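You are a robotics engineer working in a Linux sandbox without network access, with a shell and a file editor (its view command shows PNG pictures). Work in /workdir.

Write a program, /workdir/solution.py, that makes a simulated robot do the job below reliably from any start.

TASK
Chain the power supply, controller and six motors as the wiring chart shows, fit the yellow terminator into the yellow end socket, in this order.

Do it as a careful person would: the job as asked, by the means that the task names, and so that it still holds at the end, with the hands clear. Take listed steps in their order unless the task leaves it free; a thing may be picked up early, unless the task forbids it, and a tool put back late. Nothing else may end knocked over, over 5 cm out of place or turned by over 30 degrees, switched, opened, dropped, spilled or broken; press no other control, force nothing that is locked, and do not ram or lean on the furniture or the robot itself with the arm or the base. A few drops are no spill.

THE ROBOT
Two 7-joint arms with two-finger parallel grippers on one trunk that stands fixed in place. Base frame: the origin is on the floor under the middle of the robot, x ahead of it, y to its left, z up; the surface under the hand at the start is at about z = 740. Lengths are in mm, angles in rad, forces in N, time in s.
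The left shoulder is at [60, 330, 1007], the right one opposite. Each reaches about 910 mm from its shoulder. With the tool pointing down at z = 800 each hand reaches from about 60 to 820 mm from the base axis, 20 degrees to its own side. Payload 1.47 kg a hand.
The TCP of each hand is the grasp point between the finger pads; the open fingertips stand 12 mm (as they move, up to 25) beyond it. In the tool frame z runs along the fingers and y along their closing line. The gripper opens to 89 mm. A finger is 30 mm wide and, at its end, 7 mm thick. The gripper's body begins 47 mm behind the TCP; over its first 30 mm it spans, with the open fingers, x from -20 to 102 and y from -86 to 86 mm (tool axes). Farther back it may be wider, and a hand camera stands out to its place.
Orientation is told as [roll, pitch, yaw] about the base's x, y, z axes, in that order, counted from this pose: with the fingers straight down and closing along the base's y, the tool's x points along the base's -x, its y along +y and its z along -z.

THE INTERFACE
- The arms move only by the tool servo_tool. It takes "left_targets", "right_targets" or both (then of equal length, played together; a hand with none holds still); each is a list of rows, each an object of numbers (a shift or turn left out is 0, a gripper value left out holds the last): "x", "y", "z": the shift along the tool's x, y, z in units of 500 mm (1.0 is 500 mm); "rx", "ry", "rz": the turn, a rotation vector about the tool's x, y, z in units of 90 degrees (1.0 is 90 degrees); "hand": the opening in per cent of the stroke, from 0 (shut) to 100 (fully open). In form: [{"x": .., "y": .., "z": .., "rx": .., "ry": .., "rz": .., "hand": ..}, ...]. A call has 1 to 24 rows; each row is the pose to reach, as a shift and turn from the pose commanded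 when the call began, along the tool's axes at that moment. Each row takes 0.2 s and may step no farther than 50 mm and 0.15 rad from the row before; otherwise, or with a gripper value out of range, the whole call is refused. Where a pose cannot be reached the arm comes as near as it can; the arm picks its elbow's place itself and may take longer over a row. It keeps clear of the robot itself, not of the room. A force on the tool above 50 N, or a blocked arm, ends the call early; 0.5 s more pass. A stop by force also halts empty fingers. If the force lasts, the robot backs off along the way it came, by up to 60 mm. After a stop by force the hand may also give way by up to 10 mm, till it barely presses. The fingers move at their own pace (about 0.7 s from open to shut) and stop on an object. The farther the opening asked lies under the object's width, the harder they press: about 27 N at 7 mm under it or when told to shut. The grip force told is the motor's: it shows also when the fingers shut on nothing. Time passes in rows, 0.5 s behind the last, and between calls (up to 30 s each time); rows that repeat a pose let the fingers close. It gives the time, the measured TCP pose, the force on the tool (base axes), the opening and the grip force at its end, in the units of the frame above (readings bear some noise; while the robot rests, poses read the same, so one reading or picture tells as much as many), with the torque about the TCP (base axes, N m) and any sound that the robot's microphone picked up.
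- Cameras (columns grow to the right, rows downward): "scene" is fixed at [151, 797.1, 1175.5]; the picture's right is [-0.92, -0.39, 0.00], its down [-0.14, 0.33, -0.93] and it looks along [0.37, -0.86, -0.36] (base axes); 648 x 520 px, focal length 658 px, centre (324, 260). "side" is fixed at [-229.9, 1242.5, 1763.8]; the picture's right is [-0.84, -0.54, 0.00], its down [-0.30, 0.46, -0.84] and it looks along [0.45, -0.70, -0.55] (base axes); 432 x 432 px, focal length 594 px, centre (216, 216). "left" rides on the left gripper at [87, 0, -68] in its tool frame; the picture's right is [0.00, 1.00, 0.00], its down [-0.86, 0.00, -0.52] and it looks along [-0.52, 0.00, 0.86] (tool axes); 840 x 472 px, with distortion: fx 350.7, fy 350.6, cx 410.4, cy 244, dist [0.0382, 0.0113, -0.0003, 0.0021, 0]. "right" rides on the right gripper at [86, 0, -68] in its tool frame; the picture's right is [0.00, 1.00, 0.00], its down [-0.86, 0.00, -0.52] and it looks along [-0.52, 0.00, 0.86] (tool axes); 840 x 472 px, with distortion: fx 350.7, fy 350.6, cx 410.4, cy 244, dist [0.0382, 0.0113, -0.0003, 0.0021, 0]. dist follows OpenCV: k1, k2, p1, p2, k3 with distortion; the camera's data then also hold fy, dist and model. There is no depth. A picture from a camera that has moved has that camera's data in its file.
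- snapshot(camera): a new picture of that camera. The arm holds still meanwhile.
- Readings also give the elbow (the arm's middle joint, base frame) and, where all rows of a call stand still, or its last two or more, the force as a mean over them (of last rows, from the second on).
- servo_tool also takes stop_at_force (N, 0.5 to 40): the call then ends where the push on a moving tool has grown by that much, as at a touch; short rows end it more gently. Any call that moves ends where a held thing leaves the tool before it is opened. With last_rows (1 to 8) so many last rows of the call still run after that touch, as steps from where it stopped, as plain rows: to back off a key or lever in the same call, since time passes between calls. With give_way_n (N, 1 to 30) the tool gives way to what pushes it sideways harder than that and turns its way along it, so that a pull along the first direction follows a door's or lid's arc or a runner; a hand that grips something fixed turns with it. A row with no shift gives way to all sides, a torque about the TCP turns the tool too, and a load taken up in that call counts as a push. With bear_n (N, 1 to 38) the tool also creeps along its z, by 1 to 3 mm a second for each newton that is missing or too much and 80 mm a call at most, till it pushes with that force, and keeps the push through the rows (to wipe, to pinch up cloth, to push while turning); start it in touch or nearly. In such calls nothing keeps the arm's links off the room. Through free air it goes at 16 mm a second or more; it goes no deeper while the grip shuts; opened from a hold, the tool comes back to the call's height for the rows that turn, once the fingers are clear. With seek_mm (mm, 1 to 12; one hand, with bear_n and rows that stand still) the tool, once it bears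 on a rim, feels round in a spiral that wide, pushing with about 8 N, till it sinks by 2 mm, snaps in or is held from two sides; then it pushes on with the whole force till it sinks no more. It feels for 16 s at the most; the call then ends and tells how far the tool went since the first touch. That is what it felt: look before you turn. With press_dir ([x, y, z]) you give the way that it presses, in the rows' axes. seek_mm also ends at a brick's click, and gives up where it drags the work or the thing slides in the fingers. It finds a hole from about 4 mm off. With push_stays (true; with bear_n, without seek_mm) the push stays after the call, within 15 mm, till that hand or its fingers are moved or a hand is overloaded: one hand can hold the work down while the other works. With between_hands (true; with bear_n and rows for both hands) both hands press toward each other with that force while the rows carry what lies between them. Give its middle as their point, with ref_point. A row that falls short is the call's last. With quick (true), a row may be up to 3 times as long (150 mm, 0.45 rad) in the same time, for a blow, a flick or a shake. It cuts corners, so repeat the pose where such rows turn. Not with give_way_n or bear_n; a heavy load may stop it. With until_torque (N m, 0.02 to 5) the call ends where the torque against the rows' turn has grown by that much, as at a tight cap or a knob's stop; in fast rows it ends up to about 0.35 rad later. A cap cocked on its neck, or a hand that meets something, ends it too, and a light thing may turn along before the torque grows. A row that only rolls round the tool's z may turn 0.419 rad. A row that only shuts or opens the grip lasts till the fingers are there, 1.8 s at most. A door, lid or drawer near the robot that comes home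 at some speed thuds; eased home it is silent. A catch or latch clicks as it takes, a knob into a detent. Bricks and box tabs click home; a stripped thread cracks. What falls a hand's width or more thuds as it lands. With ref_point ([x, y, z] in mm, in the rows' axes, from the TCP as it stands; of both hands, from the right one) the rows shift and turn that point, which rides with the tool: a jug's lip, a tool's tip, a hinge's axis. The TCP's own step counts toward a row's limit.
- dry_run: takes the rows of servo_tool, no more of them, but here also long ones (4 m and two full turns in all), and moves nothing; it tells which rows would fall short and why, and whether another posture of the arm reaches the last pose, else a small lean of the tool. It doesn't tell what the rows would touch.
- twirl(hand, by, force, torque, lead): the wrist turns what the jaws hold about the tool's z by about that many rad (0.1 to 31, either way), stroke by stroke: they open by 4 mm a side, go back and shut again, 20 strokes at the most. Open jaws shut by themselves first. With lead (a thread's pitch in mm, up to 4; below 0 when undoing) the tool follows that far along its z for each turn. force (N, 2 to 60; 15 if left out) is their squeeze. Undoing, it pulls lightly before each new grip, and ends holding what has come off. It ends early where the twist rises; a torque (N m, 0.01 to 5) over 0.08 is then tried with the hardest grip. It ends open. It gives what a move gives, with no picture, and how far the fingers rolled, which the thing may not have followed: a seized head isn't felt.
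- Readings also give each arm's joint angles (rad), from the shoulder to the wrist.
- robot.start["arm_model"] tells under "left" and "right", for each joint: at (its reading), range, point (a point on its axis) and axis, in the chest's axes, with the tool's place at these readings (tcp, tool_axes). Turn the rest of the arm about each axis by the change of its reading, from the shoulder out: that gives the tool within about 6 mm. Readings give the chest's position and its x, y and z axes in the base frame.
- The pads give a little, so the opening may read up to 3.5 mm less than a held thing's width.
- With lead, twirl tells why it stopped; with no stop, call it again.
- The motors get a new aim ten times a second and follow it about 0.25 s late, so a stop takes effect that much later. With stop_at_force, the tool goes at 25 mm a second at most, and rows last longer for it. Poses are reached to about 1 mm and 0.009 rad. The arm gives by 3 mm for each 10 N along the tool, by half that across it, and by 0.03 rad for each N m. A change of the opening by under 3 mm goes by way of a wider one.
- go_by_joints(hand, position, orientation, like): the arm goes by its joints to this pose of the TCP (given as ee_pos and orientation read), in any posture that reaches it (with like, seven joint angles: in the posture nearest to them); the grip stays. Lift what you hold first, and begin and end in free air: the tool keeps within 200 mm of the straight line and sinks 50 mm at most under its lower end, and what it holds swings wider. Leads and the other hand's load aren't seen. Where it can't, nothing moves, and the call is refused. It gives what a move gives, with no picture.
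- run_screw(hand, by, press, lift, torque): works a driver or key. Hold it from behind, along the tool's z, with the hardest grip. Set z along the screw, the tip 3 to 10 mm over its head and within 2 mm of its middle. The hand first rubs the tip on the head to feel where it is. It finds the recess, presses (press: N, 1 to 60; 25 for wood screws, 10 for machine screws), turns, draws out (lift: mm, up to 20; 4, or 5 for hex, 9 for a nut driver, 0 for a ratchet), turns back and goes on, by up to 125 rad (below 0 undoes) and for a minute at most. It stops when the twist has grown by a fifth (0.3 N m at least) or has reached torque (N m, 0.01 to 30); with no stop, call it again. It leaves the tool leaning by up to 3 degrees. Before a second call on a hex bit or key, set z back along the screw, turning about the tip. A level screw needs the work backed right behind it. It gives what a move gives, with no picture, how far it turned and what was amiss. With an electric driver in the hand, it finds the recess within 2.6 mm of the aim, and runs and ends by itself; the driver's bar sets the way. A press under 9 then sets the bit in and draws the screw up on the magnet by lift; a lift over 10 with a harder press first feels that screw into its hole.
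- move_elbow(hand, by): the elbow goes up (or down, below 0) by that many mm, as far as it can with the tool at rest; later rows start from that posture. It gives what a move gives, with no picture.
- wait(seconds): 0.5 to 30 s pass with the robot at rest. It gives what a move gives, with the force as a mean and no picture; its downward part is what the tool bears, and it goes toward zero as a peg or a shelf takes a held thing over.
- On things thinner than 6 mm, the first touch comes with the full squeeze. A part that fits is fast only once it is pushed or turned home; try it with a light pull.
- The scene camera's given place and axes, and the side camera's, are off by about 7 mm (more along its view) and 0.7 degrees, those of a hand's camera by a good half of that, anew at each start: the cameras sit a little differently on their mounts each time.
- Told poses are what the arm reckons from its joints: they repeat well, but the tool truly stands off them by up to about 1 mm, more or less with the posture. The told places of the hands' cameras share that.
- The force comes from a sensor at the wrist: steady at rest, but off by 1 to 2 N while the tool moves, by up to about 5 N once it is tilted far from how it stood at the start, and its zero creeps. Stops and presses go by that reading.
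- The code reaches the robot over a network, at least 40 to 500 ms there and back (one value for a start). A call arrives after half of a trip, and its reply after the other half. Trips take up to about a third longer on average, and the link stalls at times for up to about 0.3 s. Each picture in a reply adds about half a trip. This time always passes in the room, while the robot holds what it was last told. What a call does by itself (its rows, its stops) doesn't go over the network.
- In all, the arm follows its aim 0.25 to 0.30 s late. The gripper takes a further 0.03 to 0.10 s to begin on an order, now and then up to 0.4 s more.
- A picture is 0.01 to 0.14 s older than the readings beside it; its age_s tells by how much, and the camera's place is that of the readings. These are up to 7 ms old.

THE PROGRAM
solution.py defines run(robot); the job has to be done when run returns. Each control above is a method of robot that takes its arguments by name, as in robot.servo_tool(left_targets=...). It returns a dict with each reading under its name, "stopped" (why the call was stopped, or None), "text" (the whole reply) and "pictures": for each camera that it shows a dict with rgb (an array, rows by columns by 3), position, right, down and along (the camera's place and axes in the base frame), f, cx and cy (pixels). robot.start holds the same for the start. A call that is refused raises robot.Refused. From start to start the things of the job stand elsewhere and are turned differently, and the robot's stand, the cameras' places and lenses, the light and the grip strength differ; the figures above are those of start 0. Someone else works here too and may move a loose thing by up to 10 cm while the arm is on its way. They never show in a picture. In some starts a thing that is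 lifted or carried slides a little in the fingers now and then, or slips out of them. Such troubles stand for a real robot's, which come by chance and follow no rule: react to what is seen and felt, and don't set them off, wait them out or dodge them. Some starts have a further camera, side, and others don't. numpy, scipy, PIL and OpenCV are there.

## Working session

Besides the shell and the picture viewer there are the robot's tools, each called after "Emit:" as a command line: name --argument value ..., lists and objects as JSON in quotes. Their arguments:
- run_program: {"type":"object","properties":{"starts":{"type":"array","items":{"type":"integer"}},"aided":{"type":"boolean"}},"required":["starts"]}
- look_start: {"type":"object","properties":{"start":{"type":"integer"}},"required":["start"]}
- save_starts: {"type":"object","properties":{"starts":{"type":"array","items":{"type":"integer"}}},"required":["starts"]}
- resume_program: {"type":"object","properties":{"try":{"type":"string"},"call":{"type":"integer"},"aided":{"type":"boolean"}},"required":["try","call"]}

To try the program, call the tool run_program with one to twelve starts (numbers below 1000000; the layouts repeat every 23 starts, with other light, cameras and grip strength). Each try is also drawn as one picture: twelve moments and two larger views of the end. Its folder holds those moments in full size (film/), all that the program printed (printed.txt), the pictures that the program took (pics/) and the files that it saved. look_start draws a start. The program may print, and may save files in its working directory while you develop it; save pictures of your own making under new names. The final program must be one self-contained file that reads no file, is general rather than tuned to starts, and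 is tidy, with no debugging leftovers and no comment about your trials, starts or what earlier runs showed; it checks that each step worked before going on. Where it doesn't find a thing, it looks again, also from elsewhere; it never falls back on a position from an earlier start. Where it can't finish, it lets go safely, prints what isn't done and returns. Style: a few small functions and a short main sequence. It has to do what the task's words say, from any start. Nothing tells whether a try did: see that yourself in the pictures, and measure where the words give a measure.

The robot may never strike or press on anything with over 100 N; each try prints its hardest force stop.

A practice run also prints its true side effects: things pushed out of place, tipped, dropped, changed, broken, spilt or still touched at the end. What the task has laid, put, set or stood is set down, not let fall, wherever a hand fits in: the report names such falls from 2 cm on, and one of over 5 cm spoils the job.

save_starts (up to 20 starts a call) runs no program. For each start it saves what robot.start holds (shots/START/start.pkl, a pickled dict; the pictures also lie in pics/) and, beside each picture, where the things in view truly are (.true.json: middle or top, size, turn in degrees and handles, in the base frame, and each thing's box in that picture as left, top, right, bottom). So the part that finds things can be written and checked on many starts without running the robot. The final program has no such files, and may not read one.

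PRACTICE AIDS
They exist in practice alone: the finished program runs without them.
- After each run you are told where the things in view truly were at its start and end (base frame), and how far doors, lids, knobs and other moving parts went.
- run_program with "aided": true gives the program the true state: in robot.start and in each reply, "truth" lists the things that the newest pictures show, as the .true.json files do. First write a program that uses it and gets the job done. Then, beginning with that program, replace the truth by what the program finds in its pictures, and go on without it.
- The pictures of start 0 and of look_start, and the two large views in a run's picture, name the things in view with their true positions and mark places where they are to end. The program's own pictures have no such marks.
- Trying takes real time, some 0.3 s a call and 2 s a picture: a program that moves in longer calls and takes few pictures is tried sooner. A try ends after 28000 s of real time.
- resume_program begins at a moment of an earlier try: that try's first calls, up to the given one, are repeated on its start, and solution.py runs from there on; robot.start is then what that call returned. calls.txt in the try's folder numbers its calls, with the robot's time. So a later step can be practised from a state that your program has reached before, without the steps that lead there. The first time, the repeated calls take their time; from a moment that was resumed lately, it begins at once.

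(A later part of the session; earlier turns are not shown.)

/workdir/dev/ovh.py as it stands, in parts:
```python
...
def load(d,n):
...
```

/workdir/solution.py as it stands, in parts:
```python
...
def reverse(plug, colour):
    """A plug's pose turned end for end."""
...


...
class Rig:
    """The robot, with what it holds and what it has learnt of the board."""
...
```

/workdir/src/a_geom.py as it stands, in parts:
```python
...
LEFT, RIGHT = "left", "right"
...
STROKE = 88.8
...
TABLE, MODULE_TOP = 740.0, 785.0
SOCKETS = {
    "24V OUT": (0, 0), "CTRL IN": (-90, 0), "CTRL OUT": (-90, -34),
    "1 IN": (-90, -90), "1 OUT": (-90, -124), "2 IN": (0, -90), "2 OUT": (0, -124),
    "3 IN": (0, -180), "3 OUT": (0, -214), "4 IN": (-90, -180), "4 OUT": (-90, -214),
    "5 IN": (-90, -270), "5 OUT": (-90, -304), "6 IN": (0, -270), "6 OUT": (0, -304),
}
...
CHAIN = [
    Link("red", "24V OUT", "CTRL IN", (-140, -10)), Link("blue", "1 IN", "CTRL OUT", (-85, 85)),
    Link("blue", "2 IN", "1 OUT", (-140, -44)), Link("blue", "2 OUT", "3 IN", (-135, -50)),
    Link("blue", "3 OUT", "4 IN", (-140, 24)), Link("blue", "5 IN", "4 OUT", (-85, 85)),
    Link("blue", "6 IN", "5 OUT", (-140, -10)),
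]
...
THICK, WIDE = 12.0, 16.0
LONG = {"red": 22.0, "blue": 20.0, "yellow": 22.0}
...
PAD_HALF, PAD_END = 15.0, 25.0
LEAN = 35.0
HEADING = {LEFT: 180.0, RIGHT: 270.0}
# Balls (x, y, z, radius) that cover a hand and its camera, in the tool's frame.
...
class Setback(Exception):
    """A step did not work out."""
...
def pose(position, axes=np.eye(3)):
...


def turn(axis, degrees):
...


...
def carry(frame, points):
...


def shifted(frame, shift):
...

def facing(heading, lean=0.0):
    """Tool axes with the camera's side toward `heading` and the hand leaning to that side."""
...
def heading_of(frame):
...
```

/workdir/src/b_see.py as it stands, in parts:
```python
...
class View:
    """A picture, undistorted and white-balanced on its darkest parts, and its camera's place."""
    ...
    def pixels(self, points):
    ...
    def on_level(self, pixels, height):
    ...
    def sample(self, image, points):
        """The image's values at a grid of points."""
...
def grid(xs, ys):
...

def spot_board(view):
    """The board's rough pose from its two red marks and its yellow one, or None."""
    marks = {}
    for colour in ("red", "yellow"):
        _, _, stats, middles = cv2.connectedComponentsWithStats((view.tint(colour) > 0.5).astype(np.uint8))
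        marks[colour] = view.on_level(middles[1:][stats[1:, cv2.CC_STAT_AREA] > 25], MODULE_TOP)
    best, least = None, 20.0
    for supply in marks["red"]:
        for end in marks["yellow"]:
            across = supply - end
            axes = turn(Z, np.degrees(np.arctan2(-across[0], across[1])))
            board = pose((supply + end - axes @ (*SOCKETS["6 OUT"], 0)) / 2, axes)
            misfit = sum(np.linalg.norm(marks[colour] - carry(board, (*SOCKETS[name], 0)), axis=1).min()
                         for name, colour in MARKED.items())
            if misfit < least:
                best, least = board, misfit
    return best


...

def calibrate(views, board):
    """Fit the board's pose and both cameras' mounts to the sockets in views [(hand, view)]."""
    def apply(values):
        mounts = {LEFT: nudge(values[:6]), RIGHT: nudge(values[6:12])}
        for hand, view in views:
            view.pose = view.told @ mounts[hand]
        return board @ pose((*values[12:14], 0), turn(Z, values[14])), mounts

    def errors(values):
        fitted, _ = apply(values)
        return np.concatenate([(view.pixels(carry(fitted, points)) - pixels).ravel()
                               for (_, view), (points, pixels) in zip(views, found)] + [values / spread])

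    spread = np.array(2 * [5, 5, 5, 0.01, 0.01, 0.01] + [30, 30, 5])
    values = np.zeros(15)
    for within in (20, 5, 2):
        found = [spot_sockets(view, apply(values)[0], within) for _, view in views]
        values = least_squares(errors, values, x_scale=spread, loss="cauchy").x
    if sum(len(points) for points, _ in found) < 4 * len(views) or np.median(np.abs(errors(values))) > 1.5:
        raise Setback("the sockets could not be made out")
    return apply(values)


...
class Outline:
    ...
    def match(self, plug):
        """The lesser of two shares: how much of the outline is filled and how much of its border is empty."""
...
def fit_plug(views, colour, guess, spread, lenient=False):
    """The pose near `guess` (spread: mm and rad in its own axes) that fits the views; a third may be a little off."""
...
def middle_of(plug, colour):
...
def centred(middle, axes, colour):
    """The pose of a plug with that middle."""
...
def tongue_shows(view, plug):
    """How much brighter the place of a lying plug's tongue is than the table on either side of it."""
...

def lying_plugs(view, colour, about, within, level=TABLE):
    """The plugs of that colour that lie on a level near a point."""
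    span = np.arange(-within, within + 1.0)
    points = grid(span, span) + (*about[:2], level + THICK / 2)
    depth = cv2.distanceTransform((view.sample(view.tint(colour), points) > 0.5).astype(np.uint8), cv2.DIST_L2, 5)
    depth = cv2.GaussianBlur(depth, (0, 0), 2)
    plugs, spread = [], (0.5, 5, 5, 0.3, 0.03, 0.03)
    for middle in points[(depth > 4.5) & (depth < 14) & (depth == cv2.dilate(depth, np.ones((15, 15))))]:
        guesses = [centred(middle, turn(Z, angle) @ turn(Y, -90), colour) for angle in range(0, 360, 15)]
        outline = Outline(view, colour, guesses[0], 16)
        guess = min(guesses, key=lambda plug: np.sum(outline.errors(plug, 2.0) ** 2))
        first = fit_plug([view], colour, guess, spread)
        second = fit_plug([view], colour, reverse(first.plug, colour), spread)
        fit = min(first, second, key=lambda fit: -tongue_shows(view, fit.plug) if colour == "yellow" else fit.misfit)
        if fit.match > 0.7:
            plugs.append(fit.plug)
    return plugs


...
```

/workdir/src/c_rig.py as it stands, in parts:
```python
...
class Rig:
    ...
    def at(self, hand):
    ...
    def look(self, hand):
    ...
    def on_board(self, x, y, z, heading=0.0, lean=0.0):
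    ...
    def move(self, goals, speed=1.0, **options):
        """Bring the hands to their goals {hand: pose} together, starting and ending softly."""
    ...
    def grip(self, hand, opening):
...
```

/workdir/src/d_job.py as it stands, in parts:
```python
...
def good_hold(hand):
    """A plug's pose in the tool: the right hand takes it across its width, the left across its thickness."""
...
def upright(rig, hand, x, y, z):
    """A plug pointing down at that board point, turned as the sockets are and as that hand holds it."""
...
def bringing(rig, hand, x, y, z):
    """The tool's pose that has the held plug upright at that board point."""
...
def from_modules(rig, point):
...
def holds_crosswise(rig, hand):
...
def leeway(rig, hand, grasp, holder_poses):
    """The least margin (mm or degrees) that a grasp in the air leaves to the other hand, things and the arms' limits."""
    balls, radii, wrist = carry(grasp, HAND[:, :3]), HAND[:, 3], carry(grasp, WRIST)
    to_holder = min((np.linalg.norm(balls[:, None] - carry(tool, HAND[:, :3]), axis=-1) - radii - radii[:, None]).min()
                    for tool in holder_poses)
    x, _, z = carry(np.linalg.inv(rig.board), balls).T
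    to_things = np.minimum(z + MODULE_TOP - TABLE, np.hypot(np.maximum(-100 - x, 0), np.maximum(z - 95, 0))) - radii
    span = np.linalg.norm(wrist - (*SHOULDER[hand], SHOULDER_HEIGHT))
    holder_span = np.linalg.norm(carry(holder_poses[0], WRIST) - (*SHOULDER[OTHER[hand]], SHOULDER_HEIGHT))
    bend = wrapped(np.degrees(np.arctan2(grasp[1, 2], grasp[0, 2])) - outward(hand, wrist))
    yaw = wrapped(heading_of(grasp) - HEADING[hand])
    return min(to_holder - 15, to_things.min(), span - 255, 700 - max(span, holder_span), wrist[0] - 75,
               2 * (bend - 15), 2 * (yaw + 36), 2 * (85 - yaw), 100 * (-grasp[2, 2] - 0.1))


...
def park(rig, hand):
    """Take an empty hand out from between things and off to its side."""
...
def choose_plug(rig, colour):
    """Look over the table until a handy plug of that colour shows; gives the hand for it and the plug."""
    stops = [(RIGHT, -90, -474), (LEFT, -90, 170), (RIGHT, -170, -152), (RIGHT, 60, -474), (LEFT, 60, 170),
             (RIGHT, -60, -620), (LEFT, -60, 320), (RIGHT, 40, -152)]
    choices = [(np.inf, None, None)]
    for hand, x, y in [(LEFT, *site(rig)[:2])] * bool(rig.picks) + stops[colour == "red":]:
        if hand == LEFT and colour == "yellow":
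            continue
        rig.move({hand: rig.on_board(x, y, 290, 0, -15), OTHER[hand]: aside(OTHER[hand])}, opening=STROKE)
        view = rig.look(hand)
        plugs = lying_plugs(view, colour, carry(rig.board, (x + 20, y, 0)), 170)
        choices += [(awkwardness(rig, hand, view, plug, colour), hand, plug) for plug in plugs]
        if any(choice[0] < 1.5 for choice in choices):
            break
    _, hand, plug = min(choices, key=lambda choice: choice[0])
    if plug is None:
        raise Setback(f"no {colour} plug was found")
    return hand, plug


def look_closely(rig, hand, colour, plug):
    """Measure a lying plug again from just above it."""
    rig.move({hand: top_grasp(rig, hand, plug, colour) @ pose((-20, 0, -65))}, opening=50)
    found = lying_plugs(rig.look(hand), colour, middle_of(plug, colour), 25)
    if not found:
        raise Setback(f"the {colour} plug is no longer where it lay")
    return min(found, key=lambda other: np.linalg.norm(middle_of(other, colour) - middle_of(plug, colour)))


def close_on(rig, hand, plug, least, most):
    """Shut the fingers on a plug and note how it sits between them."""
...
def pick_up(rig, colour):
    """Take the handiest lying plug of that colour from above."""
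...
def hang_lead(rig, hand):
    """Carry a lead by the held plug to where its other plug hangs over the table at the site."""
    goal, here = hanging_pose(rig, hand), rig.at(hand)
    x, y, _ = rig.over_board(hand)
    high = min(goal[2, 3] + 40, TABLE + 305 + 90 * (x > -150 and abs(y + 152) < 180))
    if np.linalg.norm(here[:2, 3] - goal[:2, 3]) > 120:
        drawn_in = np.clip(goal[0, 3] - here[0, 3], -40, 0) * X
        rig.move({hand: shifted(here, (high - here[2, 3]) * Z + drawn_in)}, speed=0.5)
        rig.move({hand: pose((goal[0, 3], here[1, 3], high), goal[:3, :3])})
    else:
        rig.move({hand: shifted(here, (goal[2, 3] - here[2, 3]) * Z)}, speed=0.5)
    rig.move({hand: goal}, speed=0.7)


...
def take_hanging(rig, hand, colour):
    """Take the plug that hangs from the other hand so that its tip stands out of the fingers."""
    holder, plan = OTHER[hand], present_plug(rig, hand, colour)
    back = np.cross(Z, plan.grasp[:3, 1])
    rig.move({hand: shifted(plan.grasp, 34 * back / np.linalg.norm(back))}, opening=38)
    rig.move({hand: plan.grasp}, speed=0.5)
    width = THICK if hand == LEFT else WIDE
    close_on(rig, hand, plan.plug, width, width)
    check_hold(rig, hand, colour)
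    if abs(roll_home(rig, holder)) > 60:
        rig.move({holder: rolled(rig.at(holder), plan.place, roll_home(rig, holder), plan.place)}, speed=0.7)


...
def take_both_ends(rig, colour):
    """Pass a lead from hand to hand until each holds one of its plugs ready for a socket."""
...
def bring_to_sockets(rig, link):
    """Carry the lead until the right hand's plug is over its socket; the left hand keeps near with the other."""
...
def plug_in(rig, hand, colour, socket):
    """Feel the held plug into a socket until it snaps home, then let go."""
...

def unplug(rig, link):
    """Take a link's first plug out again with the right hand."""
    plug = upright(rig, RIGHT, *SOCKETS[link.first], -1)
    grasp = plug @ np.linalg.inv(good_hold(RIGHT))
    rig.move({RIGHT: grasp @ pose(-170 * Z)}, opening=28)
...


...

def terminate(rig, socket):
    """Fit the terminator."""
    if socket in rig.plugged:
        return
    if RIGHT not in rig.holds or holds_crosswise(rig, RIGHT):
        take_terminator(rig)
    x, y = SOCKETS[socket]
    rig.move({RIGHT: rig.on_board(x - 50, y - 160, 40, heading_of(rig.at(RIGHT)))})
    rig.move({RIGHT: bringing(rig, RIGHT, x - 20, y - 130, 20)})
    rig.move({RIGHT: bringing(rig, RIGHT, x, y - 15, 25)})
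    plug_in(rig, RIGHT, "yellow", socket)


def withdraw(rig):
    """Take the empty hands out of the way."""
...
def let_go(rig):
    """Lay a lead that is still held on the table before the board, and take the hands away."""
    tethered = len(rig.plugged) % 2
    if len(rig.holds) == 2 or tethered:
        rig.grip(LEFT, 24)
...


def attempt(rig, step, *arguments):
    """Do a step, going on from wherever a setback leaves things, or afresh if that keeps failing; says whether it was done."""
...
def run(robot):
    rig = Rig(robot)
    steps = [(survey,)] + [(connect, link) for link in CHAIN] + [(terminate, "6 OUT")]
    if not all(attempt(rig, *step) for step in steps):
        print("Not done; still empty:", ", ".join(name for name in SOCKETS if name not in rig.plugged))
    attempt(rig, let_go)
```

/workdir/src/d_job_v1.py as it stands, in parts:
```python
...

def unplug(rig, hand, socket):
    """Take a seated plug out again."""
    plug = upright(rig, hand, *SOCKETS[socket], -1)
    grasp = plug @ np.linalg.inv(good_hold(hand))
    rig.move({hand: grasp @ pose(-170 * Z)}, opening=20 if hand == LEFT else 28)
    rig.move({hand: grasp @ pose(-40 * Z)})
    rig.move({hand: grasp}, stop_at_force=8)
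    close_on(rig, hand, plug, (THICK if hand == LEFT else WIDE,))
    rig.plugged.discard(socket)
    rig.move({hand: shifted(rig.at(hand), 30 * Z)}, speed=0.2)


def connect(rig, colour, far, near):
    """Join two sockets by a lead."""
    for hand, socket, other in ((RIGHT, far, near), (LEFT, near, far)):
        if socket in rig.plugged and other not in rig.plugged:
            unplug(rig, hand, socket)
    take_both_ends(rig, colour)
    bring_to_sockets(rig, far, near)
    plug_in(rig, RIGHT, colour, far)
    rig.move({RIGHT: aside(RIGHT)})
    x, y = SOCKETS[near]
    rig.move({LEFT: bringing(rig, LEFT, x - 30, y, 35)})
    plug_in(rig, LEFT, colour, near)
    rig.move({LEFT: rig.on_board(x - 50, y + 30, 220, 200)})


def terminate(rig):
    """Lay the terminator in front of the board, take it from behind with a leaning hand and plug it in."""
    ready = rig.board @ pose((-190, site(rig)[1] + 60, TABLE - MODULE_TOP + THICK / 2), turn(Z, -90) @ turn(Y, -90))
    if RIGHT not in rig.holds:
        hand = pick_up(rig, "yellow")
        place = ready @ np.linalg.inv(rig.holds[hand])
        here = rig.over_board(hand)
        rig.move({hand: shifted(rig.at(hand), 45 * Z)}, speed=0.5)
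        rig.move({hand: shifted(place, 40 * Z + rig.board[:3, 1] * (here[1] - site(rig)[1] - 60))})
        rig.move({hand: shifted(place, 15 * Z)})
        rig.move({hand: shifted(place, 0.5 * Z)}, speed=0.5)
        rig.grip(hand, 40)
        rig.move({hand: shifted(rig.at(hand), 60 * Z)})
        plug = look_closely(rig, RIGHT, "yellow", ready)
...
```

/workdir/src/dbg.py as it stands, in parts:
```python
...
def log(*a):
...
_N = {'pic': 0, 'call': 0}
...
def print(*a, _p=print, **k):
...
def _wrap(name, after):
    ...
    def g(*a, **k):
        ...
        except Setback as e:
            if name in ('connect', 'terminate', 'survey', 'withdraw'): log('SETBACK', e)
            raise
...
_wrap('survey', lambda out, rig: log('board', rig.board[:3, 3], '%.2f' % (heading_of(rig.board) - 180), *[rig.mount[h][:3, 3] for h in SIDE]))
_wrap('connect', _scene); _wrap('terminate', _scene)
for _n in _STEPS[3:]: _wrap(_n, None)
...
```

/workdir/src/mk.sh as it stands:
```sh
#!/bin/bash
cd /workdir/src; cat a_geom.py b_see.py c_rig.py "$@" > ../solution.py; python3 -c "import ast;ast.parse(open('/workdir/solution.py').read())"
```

View /workdir/v/a.png

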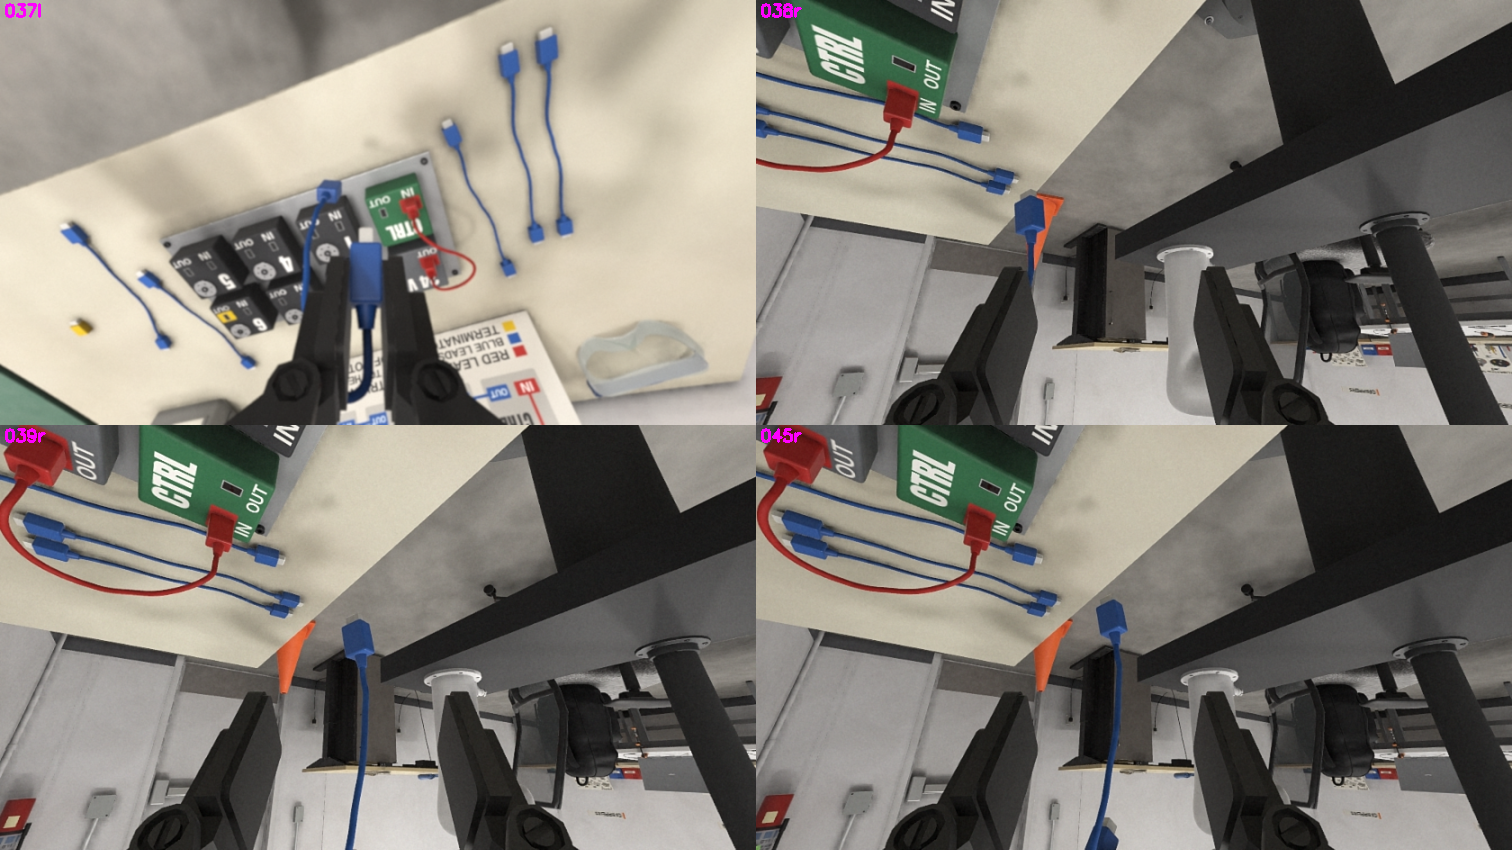

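```bash
cd /workdir; cat > dev/seat.py <<'EOF'
import sys,pickle,glob,re,numpy as np
exec(''.join(open('/workdir/src/'+f).read() for f in ('a_geom.py','b_see.py','c_rig.py','d_job.py')))
np.set_printoptions(precision=2,suppress=True,linewidth=170)
def filled(view, board, socket):
    tint = np.max([view.tint(colour, 1.6) for colour in LONG], 0)
    return [view.sample(tint, carry(board, grid(np.arange(-3.0, 4), np.arange(-1.0, 2)) + (*SOCKETS[socket], z))).mean() for z in (0, 8, 15)]
res={True:[],False:[]}
for d in sorted(glob.glob('/workdir/runs/02[56]_*')):
    plugged=set(); cur=None
    for l in open(d+'/log.txt'):
        m=re.match(r'>> plug_in \w+ \w+ (.*) #',l)
        if m: cur=m.group(1)
        if l.startswith('SEEK') and 'snap' in l: plugged.add(cur)
        m=re.match(r'>> unplug (.*) #',l)
        if m: plugged.discard(m.group(1))
        m=re.match(r'   pic (\w+)',l)
        if m:
            p=pickle.load(open(d+'/'+m.group(1)+'.pkl','rb'))
            if p['board'] is None or int(m.group(1)[:3])<7: continue
            h=LEFT if m.group(1)[-1]=='l' else RIGHT
            t=carry(np.linalg.inv(p['board']),p['at'][h][:3,3])
            if abs(t[2]-290)>4 or abs(t[1]+152)>200 or p['open'][h]<80: continue
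            v=View(p['pic'],p['mount'])
            for s in SOCKETS:
                px=v.pixels(carry(p['board'],(*SOCKETS[s],0)))
                if not(15<px[1]<290 and 60<px[0]<780): continue
                res[s in plugged].append((filled(v,p['board'],s),d[-11:],m.group(1),s))
for k in res:
    a=np.array([r[0] for r in res[k]]); print(k,len(a)); print(np.percentile(a,[0,0.5,2,10,50,90,95,98,100],axis=0).T)
for r in sorted(res[True],key=lambda r:np.mean(r[0]))[:8]: print(np.array(r[0]),*r[1:])
for r in sorted(res[False],key=lambda r:-r[0][0])[:8]: print(np.array(r[0]),*r[1:])
EOF
time python3 dev/seat.py
```

```text
True 703
[[0.93 0.95 1.   1.   1.   1.   1.   1.   1.  ]
 [0.98 1.   1.   1.   1.   1.   1.   1.   1.  ]
 [0.82 0.96 1.   1.   1.   1.   1.   1.   1.  ]]
False 217
[[0.   0.   0.   0.   0.   0.   0.01 0.02 0.15]
 [0.   0.   0.   0.   0.   0.64 0.71 0.81 0.84]
 [0.   0.   0.   0.   0.   1.   1.   1.   1.  ]]
[1.   1.   0.82] 025_start25 179l 24V OUT
[1.   1.   0.86] 025_start25 101l 24V OUT
[1.  1.  0.9] 025_start25 249l 24V OUT
[0.93 0.98 1.  ] 025_start25 085l CTRL IN
[1.   1.   0.92] 026_start42 128r 24V OUT
[0.93 1.   1.  ] 025_start25 101l CTRL IN
[0.93 1.   1.  ] 025_start25 209l CTRL IN
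[0.96 0.98 1.  ] 025_start25 179l CTRL IN
[0.15 0.   0.  ] 026_start40 128l 5 OUT
[0.02 0.47 1.  ] 026_start42 131r 6 OUT
[0.02 0.57 1.  ] 026_start42 101r 6 OUT
[0.02 0.44 1.  ] 026_start42 106r 6 OUT
[0.02 0.53 1.  ] 026_start42 121r 6 OUT
[0.02 0.56 1.  ] 026_start42 116r 6 OUT
[0.01 0.19 0.93] 026_start48 145r 6 OUT
[0.01 0.59 1.  ] 026_start42 136r 6 OUT
real	0m14.804s
user	0m9.634s
sys	0m2.114s
```

```bash
cd /workdir/src; cp d_job.py d_job_v6.py; cp b_see.py b_see_v6.py; python3 - <<'EOF'
import re
def sub(f, a, b):
    s = open(f).read(); assert s.count(a) == 1, (f, a, s.count(a)); open(f, 'w').write(s.replace(a, b))

sub('b_see.py', '''def spot_board(view):
    """The board's rough pose from its two red marks and its yellow one, or None."""
    marks = {}
    for colour in ("red", "yellow"):
        _, _, stats, middles = cv2.connectedComponentsWithStats((view.tint(colour) > 0.5).astype(np.uint8))
        marks[colour] = view.on_level(middles[1:][stats[1:, cv2.CC_STAT_AREA] > 25], MODULE_TOP)
''', '''def patches(view, colour, level):
    """The middles of the patches of that colour, as points on a level."""
    _, _, stats, middles = cv2.connectedComponentsWithStats((view.tint(colour) > 0.5).astype(np.uint8))
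    return view.on_level(middles[1:][stats[1:, cv2.CC_STAT_AREA] > 25], level)


def spot_board(view):
    """The board's rough pose from its two red marks and its yellow one, or None."""
    marks = {colour: patches(view, colour, MODULE_TOP) for colour in ("red", "yellow")}
''')
sub('b_see.py', '''def calibrate(views, board):''', '''def empty_sockets(view, board):
    """The sockets whose slots no plug hides."""
    tint = np.max([view.tint(colour, 1.6) for colour in LONG], 0)
    slot = grid(np.arange(-3.0, 4), np.arange(-1.0, 2))
    return {name for name, at in SOCKETS.items() if view.sample(tint, carry(board, slot + (*at, 0))).mean() < 0.5}


def calibrate(views, board):''')
sub('b_see.py', '''def lying_plugs(view, colour, about, within, level=TABLE):
    """The plugs of that colour that lie on a level near a point."""
    span = np.arange(-within, within + 1.0)
    points = grid(span, span) + (*about[:2], level + THICK / 2)
''', '''def lying_fits(view, colour, about, within):
    """Fits of lying plugs to the thick patches of that colour near a point of the table."""
    span = np.arange(-within, within + 1.0)
    points = grid(span, span) + (*about[:2], TABLE + THICK / 2)
''')
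sub('b_see.py', '''    plugs, spread = [], (0.5, 5, 5, 0.3, 0.03, 0.03)
''', '''    spread = (0.5, 5, 5, 0.3, 0.03, 0.03)
''')
sub('b_see.py', '''        fit = min(first, second, key=lambda fit: -tongue_shows(view, fit.plug) if colour == "yellow" else fit.misfit)
        if fit.match > 0.7:
            plugs.append(fit.plug)
    return plugs
''', '''        yield min(first, second, key=lambda fit: -tongue_shows(view, fit.plug) if colour == "yellow" else fit.misfit)


def standing_fits(view, colour, about, within):
    """Fits of plugs that stand on their backs to the patches of that colour near a point of the table."""
    for middle in patches(view, colour, TABLE + LONG[colour] / 2):
        if np.abs(middle - about)[:2].max() < within:
            guesses = [centred(middle, turn(Z, twist), colour) for twist in (0, 45, 90, 135)]
            yield min((fit_plug([view], colour, guess, (5, 5, 0.5, 0.02, 0.02, 0.4)) for guess in guesses),
                      key=lambda fit: fit.misfit)


def loose_plugs(view, colour, about, within):
    """The plugs of that colour on the table near a point; the terminator, having no cable, may stand on end."""
    fits = list(lying_fits(view, colour, about, within))
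    if colour == "yellow" and not any(fit.match > 0.88 for fit in fits):
        fits += standing_fits(view, colour, about, within)
    return [fit.plug for fit in sorted(fits, key=lambda fit: -fit.match) if fit.match > 0.7]
''')

sub('d_job.py', 'min(to_holder - 15,', 'min(to_holder - 7,')
sub('d_job.py', 'plugs = lying_plugs(view,', 'plugs = loose_plugs(view,')
sub('d_job.py', '''    found = lying_plugs(rig.look(hand), colour, middle_of(plug, colour), 25)
    if not found:
        raise Setback(f"the {colour} plug is no longer where it lay")
    return min(found, key=lambda other: np.linalg.norm(middle_of(other, colour) - middle_of(plug, colour)))
''', '''    found = loose_plugs(rig.look(hand), colour, middle_of(plug, colour), 25)
    if not found:
        raise Setback(f"the {colour} plug is no longer where it lay")
    return min(found, key=lambda other: np.linalg.norm(middle_of(other, colour) - middle_of(plug, colour)) // 10)
''')
sub('d_job.py', '''    if np.linalg.norm(here[:2, 3] - goal[:2, 3]) > 120:
        drawn_in = np.clip(goal[0, 3] - here[0, 3], -40, 0) * X
        rig.move({hand: shifted(here, (high - here[2, 3]) * Z + drawn_in)}, speed=0.5)
        rig.move({hand: pose((goal[0, 3], here[1, 3], high), goal[:3, :3])})
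    else:
        rig.move({hand: shifted(here, (goal[2, 3] - here[2, 3]) * Z)}, speed=0.5)
''', '''    snag_guard = {"stop_at_force": 6} if from_modules(rig, here[:3, 3]) < 64 else {}
    if np.linalg.norm(here[:2, 3] - goal[:2, 3]) > 120:
        drawn_in = np.clip(goal[0, 3] - here[0, 3], -40, 0) * X
        rig.move({hand: shifted(here, (high - here[2, 3]) * Z + drawn_in)}, speed=0.5, **snag_guard)
        rig.move({hand: pose((goal[0, 3], here[1, 3], high), goal[:3, :3])})
    else:
        rig.move({hand: shifted(here, (goal[2, 3] - here[2, 3]) * Z)}, speed=0.5, **snag_guard)
''')
sub('d_job.py', '''    width = THICK if hand == LEFT else WIDE
    close_on(rig, hand, plan.plug, width, width)
''', '''    close_on(rig, hand, plan.plug, HELD[hand], HELD[hand])
''')
sub('a_geom.py', '''HEADING = {''', '''HELD = {LEFT: THICK, RIGHT: WIDE}
HEADING = {''')
s = open('d_job.py').read()
a, b = s.index('def unplug('), s.index('def terminate(')
s = s[:a] + '''def unplug(rig, hand, socket):
    """Take a plug out again with the hand that put it in."""
    plug = upright(rig, hand, *SOCKETS[socket], -1)
    grasp = plug @ np.linalg.inv(good_hold(hand))
    rig.move({hand: grasp @ pose(-170 * Z)}, opening=HELD[hand] + 11)
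    rig.move({hand: grasp @ pose(-40 * Z)})
    rig.move({hand: grasp}, stop_at_force=8)
    close_on(rig, hand, plug, HELD[hand], HELD[hand])
    rig.plugged.discard(socket)
    rig.move({hand: shifted(rig.at(hand), 30 * Z)}, speed=0.2)


def connect(rig, link):
    """Join two sockets by a lead; one that is in at one end and loose at the other is taken out first."""
    if link.second in rig.plugged:
        unplug(rig, LEFT, link.second)
    elif link.first in rig.plugged and LEFT not in rig.holds:
        unplug(rig, RIGHT, link.first)
    if link.first not in rig.plugged:
        take_both_ends(rig, link.colour)
        bring_to_sockets(rig, link)
        plug_in(rig, RIGHT, link.colour, link.first)
    x, y = SOCKETS[link.second]
    rig.move({LEFT: bringing(rig, LEFT, x - 20, y, 35)})
    plug_in(rig, LEFT, link.colour, link.second)
    rig.picks.clear()


def inspect(rig):
    """Look at the board from two sides to make sure that no plug has come out."""
    lost = set()
    for x, y in ((-100, -120), (-40, -190)):
        rig.move({RIGHT: rig.on_board(x, y, 290, 0, -15)}, opening=STROKE)
        lost |= rig.plugged & empty_sockets(rig.look(RIGHT), rig.board)
    rig.plugged -= lost
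    if lost:
        raise Setback("no plug was seen in " + ", ".join(sorted(lost)))


def wire(rig, links):
    """Make those of the links that are missing, in their order."""
    for link in links:
        if {link.first, link.second} - rig.plugged:
            connect(rig, link)
    inspect(rig)


def lay_terminator(rig, ready):
    """Lay the held terminator down as given; one that is held on end is just laid flat there, from a leaning hand."""
    place = ready @ np.linalg.inv(rig.holds[RIGHT])
    if rig.holds[RIGHT][2, 2] < -0.7:
        place = pose(ready[:3, 3] + 10 * Z, facing(heading_of(ready), -64)) @ pose(-PAD_END * Z)
    rig.move({RIGHT: shifted(rig.at(RIGHT), 40 * Z)}, speed=0.5)
    rig.move({RIGHT: shifted(place, 25 * Z)})
    rig.move({RIGHT: shifted(place, 0.5 * Z)}, speed=0.5)
    rig.grip(RIGHT, 40)
    rig.move({RIGHT: shifted(rig.at(RIGHT), 60 * Z)})


def take_terminator(rig):
    """Lay the terminator beside the board, then take it from behind with a leaning hand."""
    ready = rig.board @ pose((-50, -400, TABLE - MODULE_TOP + THICK / 2), turn(Z, -90) @ turn(Y, -90))
    if RIGHT not in rig.holds:
        pick_up(rig, "yellow")
    lay_terminator(rig, ready)
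    plug = look_closely(rig, RIGHT, "yellow", ready)
    if plug[:3, 2] @ ready[:3, 2] < 0.9:
        raise Setback("the terminator lies the wrong way round")
    corner = pose(-np.array((-PAD_HALF, 0, PAD_END)) - turn(Y, 26) @ (4.5, 0, 15.5))
    grasp = pose(plug[:3, 3], facing(heading_of(plug), -64)) @ corner
    rig.move({RIGHT: pose(grasp[:3, 3] + 70 * Z, facing(heading_of(plug)))}, opening=30)
    rig.move({RIGHT: shifted(grasp, 70 * Z)})
    rig.move({RIGHT: shifted(grasp, 25 * Z)}, speed=0.5)
    rig.move({RIGHT: grasp}, stop_at_force=8)
    close_on(rig, RIGHT, plug, WIDE, WIDE)
    rig.move({RIGHT: shifted(rig.at(RIGHT), 40 * Z)}, speed=0.5)


''' + s[b:]
open('d_job.py', 'w').write(s)
sub('d_job.py', '''    if socket in rig.plugged:
        return
    if RIGHT not in rig.holds or holds_crosswise(rig, RIGHT):
        take_terminator(rig)
    x, y = SOCKETS[socket]
    rig.move({RIGHT: rig.on_board(x - 50, y - 160, 40, heading_of(rig.at(RIGHT)))})
    rig.move({RIGHT: bringing(rig, RIGHT, x - 20, y - 130, 20)})
    rig.move({RIGHT: bringing(rig, RIGHT, x, y - 15, 25)})
    plug_in(rig, RIGHT, "yellow", socket)
''', '''    if socket not in rig.plugged:
        if RIGHT not in rig.holds or holds_crosswise(rig, RIGHT):
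            take_terminator(rig)
        x, y = SOCKETS[socket]
        rig.move({RIGHT: rig.on_board(x - 50, y - 160, 40, heading_of(rig.at(RIGHT)))})
        rig.move({RIGHT: bringing(rig, RIGHT, x - 20, y - 130, 20)})
        rig.move({RIGHT: bringing(rig, RIGHT, x, y - 15, 25)})
        plug_in(rig, RIGHT, "yellow", socket)
    inspect(rig)
''')
sub('d_job.py', '''    tethered = len(rig.plugged) % 2
''', '''    tethered = any(link.first in rig.plugged and link.second not in rig.plugged for link in CHAIN)
''')
sub('d_job.py', '''    steps = [(survey,)] + [(connect, link) for link in CHAIN] + [(terminate, "6 OUT")]
    if not all(attempt(rig, *step) for step in steps):
        print("Not done; still empty:", ", ".join(name for name in SOCKETS if name not in rig.plugged))
    attempt(rig, let_go)''', '''    steps = [(survey,)] + [(wire, CHAIN[:count + 1]) for count in range(len(CHAIN))] + [(terminate, "6 OUT")]
    for step in steps:
        if not attempt(rig, *step):
            break
    attempt(rig, let_go)
    empty = [name for name in SOCKETS if name not in rig.plugged]
    print("Not done; still empty: " + ", ".join(empty) if empty else "Done: all plugs are in.")''')
sub('dbg.py', "_wrap('connect', _scene); _wrap('terminate', _scene)", "_wrap('connect', _scene); _wrap('terminate', _scene); _wrap('inspect', None)")
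sub('dbg.py', "if name in ('connect', 'terminate', 'survey', 'withdraw')", "if name in ('connect', 'terminate', 'survey', 'withdraw', 'inspect')")
EOF
cat > ../dev/stand.py <<'EOF'
import sys,pickle,glob,re,numpy as np
exec(''.join(open('/workdir/src/'+f).read() for f in ('a_geom.py','b_see.py','c_rig.py','d_job.py')))
np.set_printoptions(precision=1,suppress=True,linewidth=170)
def one(f):
    p=pickle.load(open(f,'rb')); v=View(p['pic'],p['mount']); t=p['at'][RIGHT][:3,3]
    about,within=(t+20*X,170) if t[2]>1000 else (carry(p['at'][RIGHT],(20,0,90)),25)
    s=lambda fits:' '.join('%s h%.0f m%.0f c%.0f'%(middle_of(x.plug,'yellow')[:2],heading_of(x.plug),100*x.match,x.misfit) for x in fits)
    print(f[-20:],'LY',s(lying_fits(v,'yellow',about,within)),'| ST',s(standing_fits(v,'yellow',about,within)))
for f in sys.argv[1:]: one(f)
EOF
cd ..; python3 dev/stand.py runs/026_start42/{094,095,096,097,099,100}r.pkl; for d in runs/026_start{23,27,28,35,38,40,48} runs/025_start{24,26,29,30}; do python3 dev/stand.py $(sed -n '/>> pick_up yellow/,/>> plug_in/p' $d/log.txt | grep -o 'pic ...r' | head -3 | sed "s#pic \(.*\)#$d/\1.pkl#"); done
```

```text
026_start42/094r.pkl LY [ 564.  -299.6] h183 m92 c7 | ST [ 563.1 -298.8] h-86 m72 c47
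026_start42/095r.pkl LY [ 563.3 -300.2] h183 m95 c6 | ST [ 565.6 -300. ] h-87 m69 c39
026_start42/096r.pkl LY [ 437.4 -178.2] h90 m96 c6 | ST [ 437.3 -180.9] h180 m65 c41
026_start42/097r.pkl LY  | ST [ 435.3 -312.6] h267 m39 c19
026_start42/099r.pkl LY  | ST [ 433.2 -313.2] h-84 m55 c21
026_start42/100r.pkl LY  | ST [ 435.2 -310.9] h269 m44 c20
026_start23/098r.pkl LY [ 326.8 -392. ] h179 m83 c12 | ST [ 328.5 -391.8] h269 m70 c28
026_start23/099r.pkl LY [ 327.2 -392.5] h179 m98 c4 | ST [ 329.5 -392.6] h269 m68 c42
026_start23/100r.pkl LY [ 436.2 -331.3] h90 m98 c4 | ST [ 436.1 -334. ] h180 m64 c41
026_start27/100r.pkl LY [ 445.3 -397.3] h202 m90 c6 | ST [ 445.6 -396.4] h-67 m62 c33
026_start27/101r.pkl LY [ 444.2 -397.6] h202 m97 c5 | ST [ 446.4 -396.6] h-67 m66 c40
026_start27/102r.pkl LY [ 435.2 -279.6] h89 m98 c5 | ST [ 435.2 -282.2] h180 m63 c41
026_start28/107r.pkl LY [ 727.4 -417.8] h202 m93 c6 | ST [ 726.4 -416.6] h-67 m69 c56
026_start28/108r.pkl LY [ 725.7 -418.5] h203 m93 c5 | ST [ 727.9 -417.9] h-60 m72 c38
026_start28/109r.pkl LY [ 587.9 -280.7] h90 m98 c4 | ST [ 587.9 -283.1] h180 m63 c42
026_start35/097r.pkl LY [ 442.9 -221.6] h181 m89 c9 | ST [ 442.7 -222.7] h-87 m65 c38
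026_start35/098r.pkl LY [ 442.5 -221.7] h182 m96 c5 | ST [ 444.9 -221.7] h-89 m68 c40
026_start35/099r.pkl LY [ 385.9 -228. ] h90 m96 c7 | ST [ 385.8 -230.2] h179 m67 c43
026_start38/100r.pkl LY [ 498.8 -513.2] h164 m92 c7 | ST [ 498.3 -512.3] h256 m71 c45
026_start38/101r.pkl LY [ 497.6 -512.2] h164 m90 c8 | ST [ 499.8 -512.6] h246 m73 c37
026_start38/102r.pkl LY [ 387.3 -379.7] h90 m98 c5 | ST [ 387.4 -382.1] h181 m66 c41
026_start40/148r.pkl LY [ 656.5 -481.6] h175 m90 c6 | ST [ 656.4 -480.3] h265 m58 c45
026_start40/149r.pkl LY [ 655.7 -480.6] h174 m96 c6 | ST [ 657.7 -481.1] h270 m71 c40
026_start40/150r.pkl LY [ 636.8 -330. ] h90 m98 c5 | ST [ 636.6 -332.6] h178 m63 c42
026_start48/170r.pkl LY [ 395.7 -379.8] h199 m81 c10 | ST [ 396.7 -378.6] h-72 m73 c29
026_start48/171r.pkl LY [ 395.1 -378.6] h199 m98 c4 | ST [ 397.4 -377.5] h-77 m66 c43
026_start48/172r.pkl LY [ 382.8 -442.3] h200 m84 c12 | ST [ 383.9 -440.5] h-71 m73 c44
025_start24/094r.pkl LY [ 396.2 -476. ] h144 m83 c12 | ST [ 396.5 -474.9] h232 m69 c35
025_start24/095r.pkl LY [ 395.9 -475.3] h144 m95 c7 | ST [ 397.6 -476.3] h227 m69 c42
025_start24/096r.pkl LY [ 387.5 -326.4] h90 m97 c5 | ST [ 387.5 -328.6] h180 m67 c41
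025_start26/094r.pkl LY [ 502.  -365.1] h156 m80 c12 | ST [ 502.  -364.2] h243 m69 c32
025_start26/095r.pkl LY [ 500.4 -364.6] h156 m97 c5 | ST [ 502.3 -365.7] h253 m66 c43
025_start26/096r.pkl LY [ 485.  -231.1] h90 m98 c5 | ST [ 485.  -233.7] h180 m62 c42
025_start29/098r.pkl LY [ 604.3 -358.3] h184 m94 c4 | ST [ 603.8 -357.3] h-87 m59 c40
025_start29/099r.pkl LY [ 602.8 -358. ] h184 m97 c5 | ST [ 605.  -357.9] h-87 m68 c40
025_start29/100r.pkl LY [ 538.8 -227. ] h90 m97 c4 | ST [ 538.7 -229.2] h179 m66 c41
025_start30/113r.pkl LY [ 357.8 -407.3] h194 m73 c18 | ST [ 359.6 -406.5] h-80 m78 c27
025_start30/114r.pkl LY [ 358.1 -406.6] h192 m97 c4 | ST [ 360.3 -405.8] h-82 m70 c40
025_start30/115r.pkl LY [ 487.8 -276.7] h90 m98 c4 | ST [ 487.9 -278.9] h181 m64 c42
```

```bash
cd /workdir/src; python3 - <<'EOF'
def sub(f, a, b):
    s = open(f).read(); assert s.count(a) == 1, (f, a, s.count(a)); open(f, 'w').write(s.replace(a, b))
sub('b_see.py', '''    fits = list(lying_fits(view, colour, about, within))
    if colour == "yellow" and not any(fit.match > 0.88 for fit in fits):
        fits += standing_fits(view, colour, about, within)
    return [fit.plug for fit in sorted(fits, key=lambda fit: -fit.match) if fit.match > 0.7]
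''', '''    fits = [fit for fit in lying_fits(view, colour, about, within) if fit.match > 0.7]
    if colour == "yellow":
        least = min((fit.misfit for fit in fits), default=np.inf)
        fits = [fit for fit in standing_fits(view, colour, about, within) if fit.match > 0.3 and fit.misfit < least] or fits
    return [fit.plug for fit in fits]
''')
sub('d_job.py', ' - middle_of(plug, colour)) // 10)', ' - middle_of(plug, colour)))')
EOF
cd ..; ls shots | head -30 | tr '\n' ' '; python3 - <<'EOF'
import json,glob,collections
c=collections.Counter()
for f in glob.glob('/workdir/shots/*/pics/*.true.json'):
    t=json.load(open(f)); t=t if isinstance(t,list) else t.get('things',t)
    for x in t: c[x['name']]+=1
print(c)
EOF
cat > dev/stand2.py <<'EOF'
import sys,pickle,glob,re,numpy as np
exec(''.join(open('/workdir/src/'+f).read() for f in ('a_geom.py','b_see.py','c_rig.py','d_job.py')))
np.set_printoptions(precision=0,suppress=True,linewidth=170)
class R: pass
for d in sorted(glob.glob('/workdir/runs/02[456]_*')):
    seen=set(); out=[]
    for f in sorted(glob.glob(d+'/???r.pkl')):
        p=pickle.load(open(f,'rb'))
        if p['board'] is None or int(f[-8:-5])<7: continue
        t=carry(np.linalg.inv(p['board']),p['at'][RIGHT][:3,3]); key=(round(t[0]/20),round(t[1]/20))
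        if abs(t[2]-290)>4 or p['open'][RIGHT]<80 or key in seen: continue
        seen.add(key); v=View(p['pic'],p['mount']); r=R(); r.board=p['board']
        for plug in loose_plugs(v,'yellow',p['at'][RIGHT][:3,3]+20*X,170):
            m=carry(np.linalg.inv(r.board),middle_of(plug,'yellow'))
            out.append('%s%s%s'%('ST' if plug[2,2]>0.7 else 'ly',m[:2],'mod' if from_modules(r,middle_of(plug,'yellow'))<10 else ''))
    print(d[-11:],*out)
EOF
time python3 dev/stand2.py
```

```text
0 1 10 11 12 13 14 15 16 17 18 19 2 20 21 22 3 4 5 6 7 8 9 Counter({'blue plug': 736, 'blue lead': 460, 'red plug': 184, 'red lead': 92})
/024_start0 ST[-157. -474.] ly[-158. -473.]
024_start12 ly[   7. -404.] ly[   7. -404.]
024_start15 ly[  62. -545.] ly[  62. -545.]
/024_start3 ly[ -34. -547.] ly[ -34. -547.]
/024_start5 ly[  90. -549.] ly[  90. -550.]
/024_start6 ly[  18. -540.] ly[  18. -540.]
025_start24 ly[ -41. -558.]
025_start25 ly[ -91. -560.] ly[ -91. -560.] ST[   7. -314.]mod ly[ -92. -559.] ly[ -91. -559.] ST[ -10. -314.]mod ST[   7. -314.]mod
025_start26 ly[ -34. -546.] ly[ -34. -547.]
025_start29 ly[  16. -541.] ly[  16. -540.]
025_start30 ly[-180. -539.] ly[-180. -539.] ST[   8. -314.]mod
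025_start31 ly[ -17. -529.] ly[ -17. -529.]
025_start33 ly[  36. -462.] ly[  35. -462.] ST[   8. -315.]mod ly[  35. -462.]
025_start34 ly[ -24. -546.]
026_start23 ly[-159. -474.] ly[-159. -474.]
026_start27 ly[ -40. -529.] ly[ -40. -529.] ST[   9. -317.]mod ly[ -42. -529.]
026_start28 ly[  89. -549.] ly[  90. -549.] ST[   8. -314.]mod ly[  88. -549.] ly[  89. -548.] ST[ -10. -316.]mod
026_start35 ly[   6. -405.] ly[   6. -405.]
026_start38 ly[  61. -546.] ly[  61. -546.] ST[   9. -317.]mod ly[  60. -545.] ly[  61. -544.] ST[ -11. -316.]mod
026_start40 ly[ -29. -562.] ly[ -29. -562.] ST[   8. -314.]mod ly[ -31. -562.] ly[ -29. -561.] ST[ -10. -313.]mod ST[   7. -314.]mod
026_start42 ly[  77. -533.] ly[  77. -533.] ST[   7. -313.]mod ST[ -54. -546.] ST[ -52. -544.] ST[ -10. -313.]mod ST[   7. -314.]mod
026_start48 ly[ -93. -561.] ly[ -92. -561.] ST[   8. -314.]mod ly[ -94. -561.] ly[ -94. -560.] ST[ -10. -314.]mod ST[   8. -314.]mod
real	0m25.034s
user	0m24.446s
sys	0m0.625s
```

```bash
cd /workdir; python3 - <<'EOF'
import pickle
for s in range(23):
    d=pickle.load(open(f'shots/{s}/start.pkl','rb')); print(s,d['left_ee_pos'],end='; ')
EOF
echo; grep -H '^board' runs/02[4-6]*/log.txt | sed 's#runs/##; s#/log.txt:board##' | cut -c1-42 | tr '\n' ';'
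```

```text
0 [456.7, 76.1, 1022.7]; 1 [460.8, 46.6, 1020.2]; 2 [425.8, 181.4, 1020.4]; 3 [421.7, 190.4, 1012.9]; 4 [372.7, 117.7, 1094.1]; 5 [383.2, 80.6, 1081.9]; 6 [563.7, 256.7, 1005.5]; 7 [385.1, 70.7, 1057.2]; 8 [453.7, 93.4, 995.2]; 9 [484.8, 91.3, 1079.4]; 10 [466.4, 230.8, 1003.9]; 11 [379.0, 99.8, 1063.7]; 12 [423.9, 185.5, 1059.6]; 13 [414.4, 205.7, 1034.2]; 14 [442.6, 135.4, 1031.3]; 15 [461.4, -31.5, 973.5]; 16 [447.1, 120.4, 1003.7]; 17 [391.9, 554.1, 1099.9]; 18 [445.0, 127.4, 994.6]; 19 [413.6, 206.9, 1019.0]; 20 [350.7, 174.5, 1099.2]; 21 [430.6, 169.9, 1005.3]; 22 [442.6, 135.0, 998.7]; 
024_start0 [487.5  82.5 785. ] -0.23 [ 3.7;024_start12 [436.6 181.4 785. ] -0.06 [-0.;024_start15 [437.1  31.7 785. ] 0.09 [-2.1;024_start3 [537.1 181.6 785. ] 0.00 [  0.3;024_start5 [635.9 131.7 785. ] 0.08 [ 0.1 ;024_start6 [587.1 182.2 785. ] -0.19 [ 3. ;025_start24 [436.9  82.  785. ] 0.05 [-3.2;025_start25 [486.8 181.  785. ] -0.09 [ 3.;025_start26 [536.6 181.1 785. ] -0.08 [-0.;025_start29 [587.1 182.3 785. ] 0.11 [  4.;025_start30 [537.7 132.3 785. ] 0.05 [-1.6;025_start31 [536.  131.4 785. ] 0.06 [ 3. ;025_start33 [537.2 231.2 785. ] 0.07 [-0.4;025_start34 [537.9  81.3 785. ] -0.23 [ 4.;026_start23 [486.9  81.5 785. ] -0.09 [ 2.;026_start27 [486.7 131.6 785. ] -0.13 [ -1;026_start28 [636.4 131.2 785. ] 0.17 [ 0.7;026_start35 [435.8 182.9 785. ] 0.16 [-0.8;026_start38 [436.1  32.1 785. ] 0.17 [ 1. ;026_start40 [686.6  80.9 785. ] -0.09 [0.6;026_start42 [486.8 233.1 785. ] 0.01 [4.5 ;026_start48 [486.  181.7 785. ] 0.27 [-2.2;
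```

```bash
cd /workdir/src; cat > x_test2.py <<'EOF'

def pop_out(rig, hand, socket):
    log('FAULT pop', socket)
    withdraw(rig); unplug(rig, hand, socket)
    rig.move({hand: shifted(rig.at(hand), rig.board[:3, :3] @ (22, 14, 0))}, speed=0.5)
    rig.grip(hand, 28); park(rig, hand); rig.plugged.add(socket)

def stand_up(rig):
    global loose_plugs
    log('FAULT stand')
    plain = loose_plugs
    loose_plugs = lambda v, c, *a: [reverse(p, c) for p in plain(v, c, *a)]
    try: take_terminator(rig)
    finally: loose_plugs = plain
    at = bringing(rig, RIGHT, -40, -470, -44.3)
    rig.move({RIGHT: rig.on_board(-50, -464, 40, heading_of(rig.at(RIGHT)))})
    rig.move({RIGHT: shifted(at, 40 * Z)}); rig.move({RIGHT: at}, speed=0.4)
    rig.grip(RIGHT, 30); park(rig, RIGHT); rig.picks.clear()

_plain_run = _run
def _run(robot):
    key = {(457, 76): 'A', (422, 190): 'B', (383, 81): 'C', (564, 257): 'D'}.get(tuple(round(v) for v in robot.start['left_ee_pos'][:2]))
    if not key: return _plain_run(robot)
    rig = Rig(robot); _N['limit'] = 1500; log('KEY', key)
    attempt(rig, survey)
    links, hand, socket = {'A': (CHAIN[5:7], RIGHT, '5 IN'), 'B': (CHAIN[4:6], RIGHT, '3 OUT'),
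                           'C': (CHAIN[2:4], LEFT, '1 OUT'), 'D': (CHAIN[0:2], LEFT, 'CTRL IN')}[key]
    if attempt(rig, wire, links):
        try: pop_out(rig, hand, socket)
        except Setback as e: log('FAULT failed', e)
        attempt(rig, wire, links)
    attempt(rig, let_go)
    attempt(rig, stand_up)
    attempt(rig, terminate, '6 OUT')
    attempt(rig, let_go); print(key, sorted(rig.plugged))
EOF
./mk.sh d_job.py dbg.py x_test2.py; cd ..; python3 -m pyflakes solution.py 2>/dev/null | head; python3 - <<'EOF'
import pickle,numpy as np
src=open('/workdir/solution.py').read()
import os; os.chdir('/tmp'); exec(src)
# offline check of inspect views: are all sockets inside the picture and clear of the fingers?
d=pickle.load(open('/workdir/runs/026_start42/101r.pkl','rb')); v=View(d['pic'],d['mount']); cam=np.linalg.inv(d['at'][RIGHT])@v.pose
for x,y in ((-100,-120),(-40,-190)):
    v.pose=d['board']@pose((x,y,290),facing(0,-15))@cam
    print(np.array([v.pixels(carry(d['board'],(*SOCKETS[s],0))) for s in ('24V OUT','CTRL IN','6 OUT','5 OUT')]).round().tolist())
v=View(d['pic'],d['mount']); print(empty_sockets(v,d['board']))
EOF
```

```text
[[291.0, 99.0], [298.0, 189.0], [593.0, 102.0], [580.0, 192.0]]
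[[230.0, 159.0], [241.0, 241.0], [518.0, 163.0], [510.0, 244.0]]
{'6 OUT'}
```

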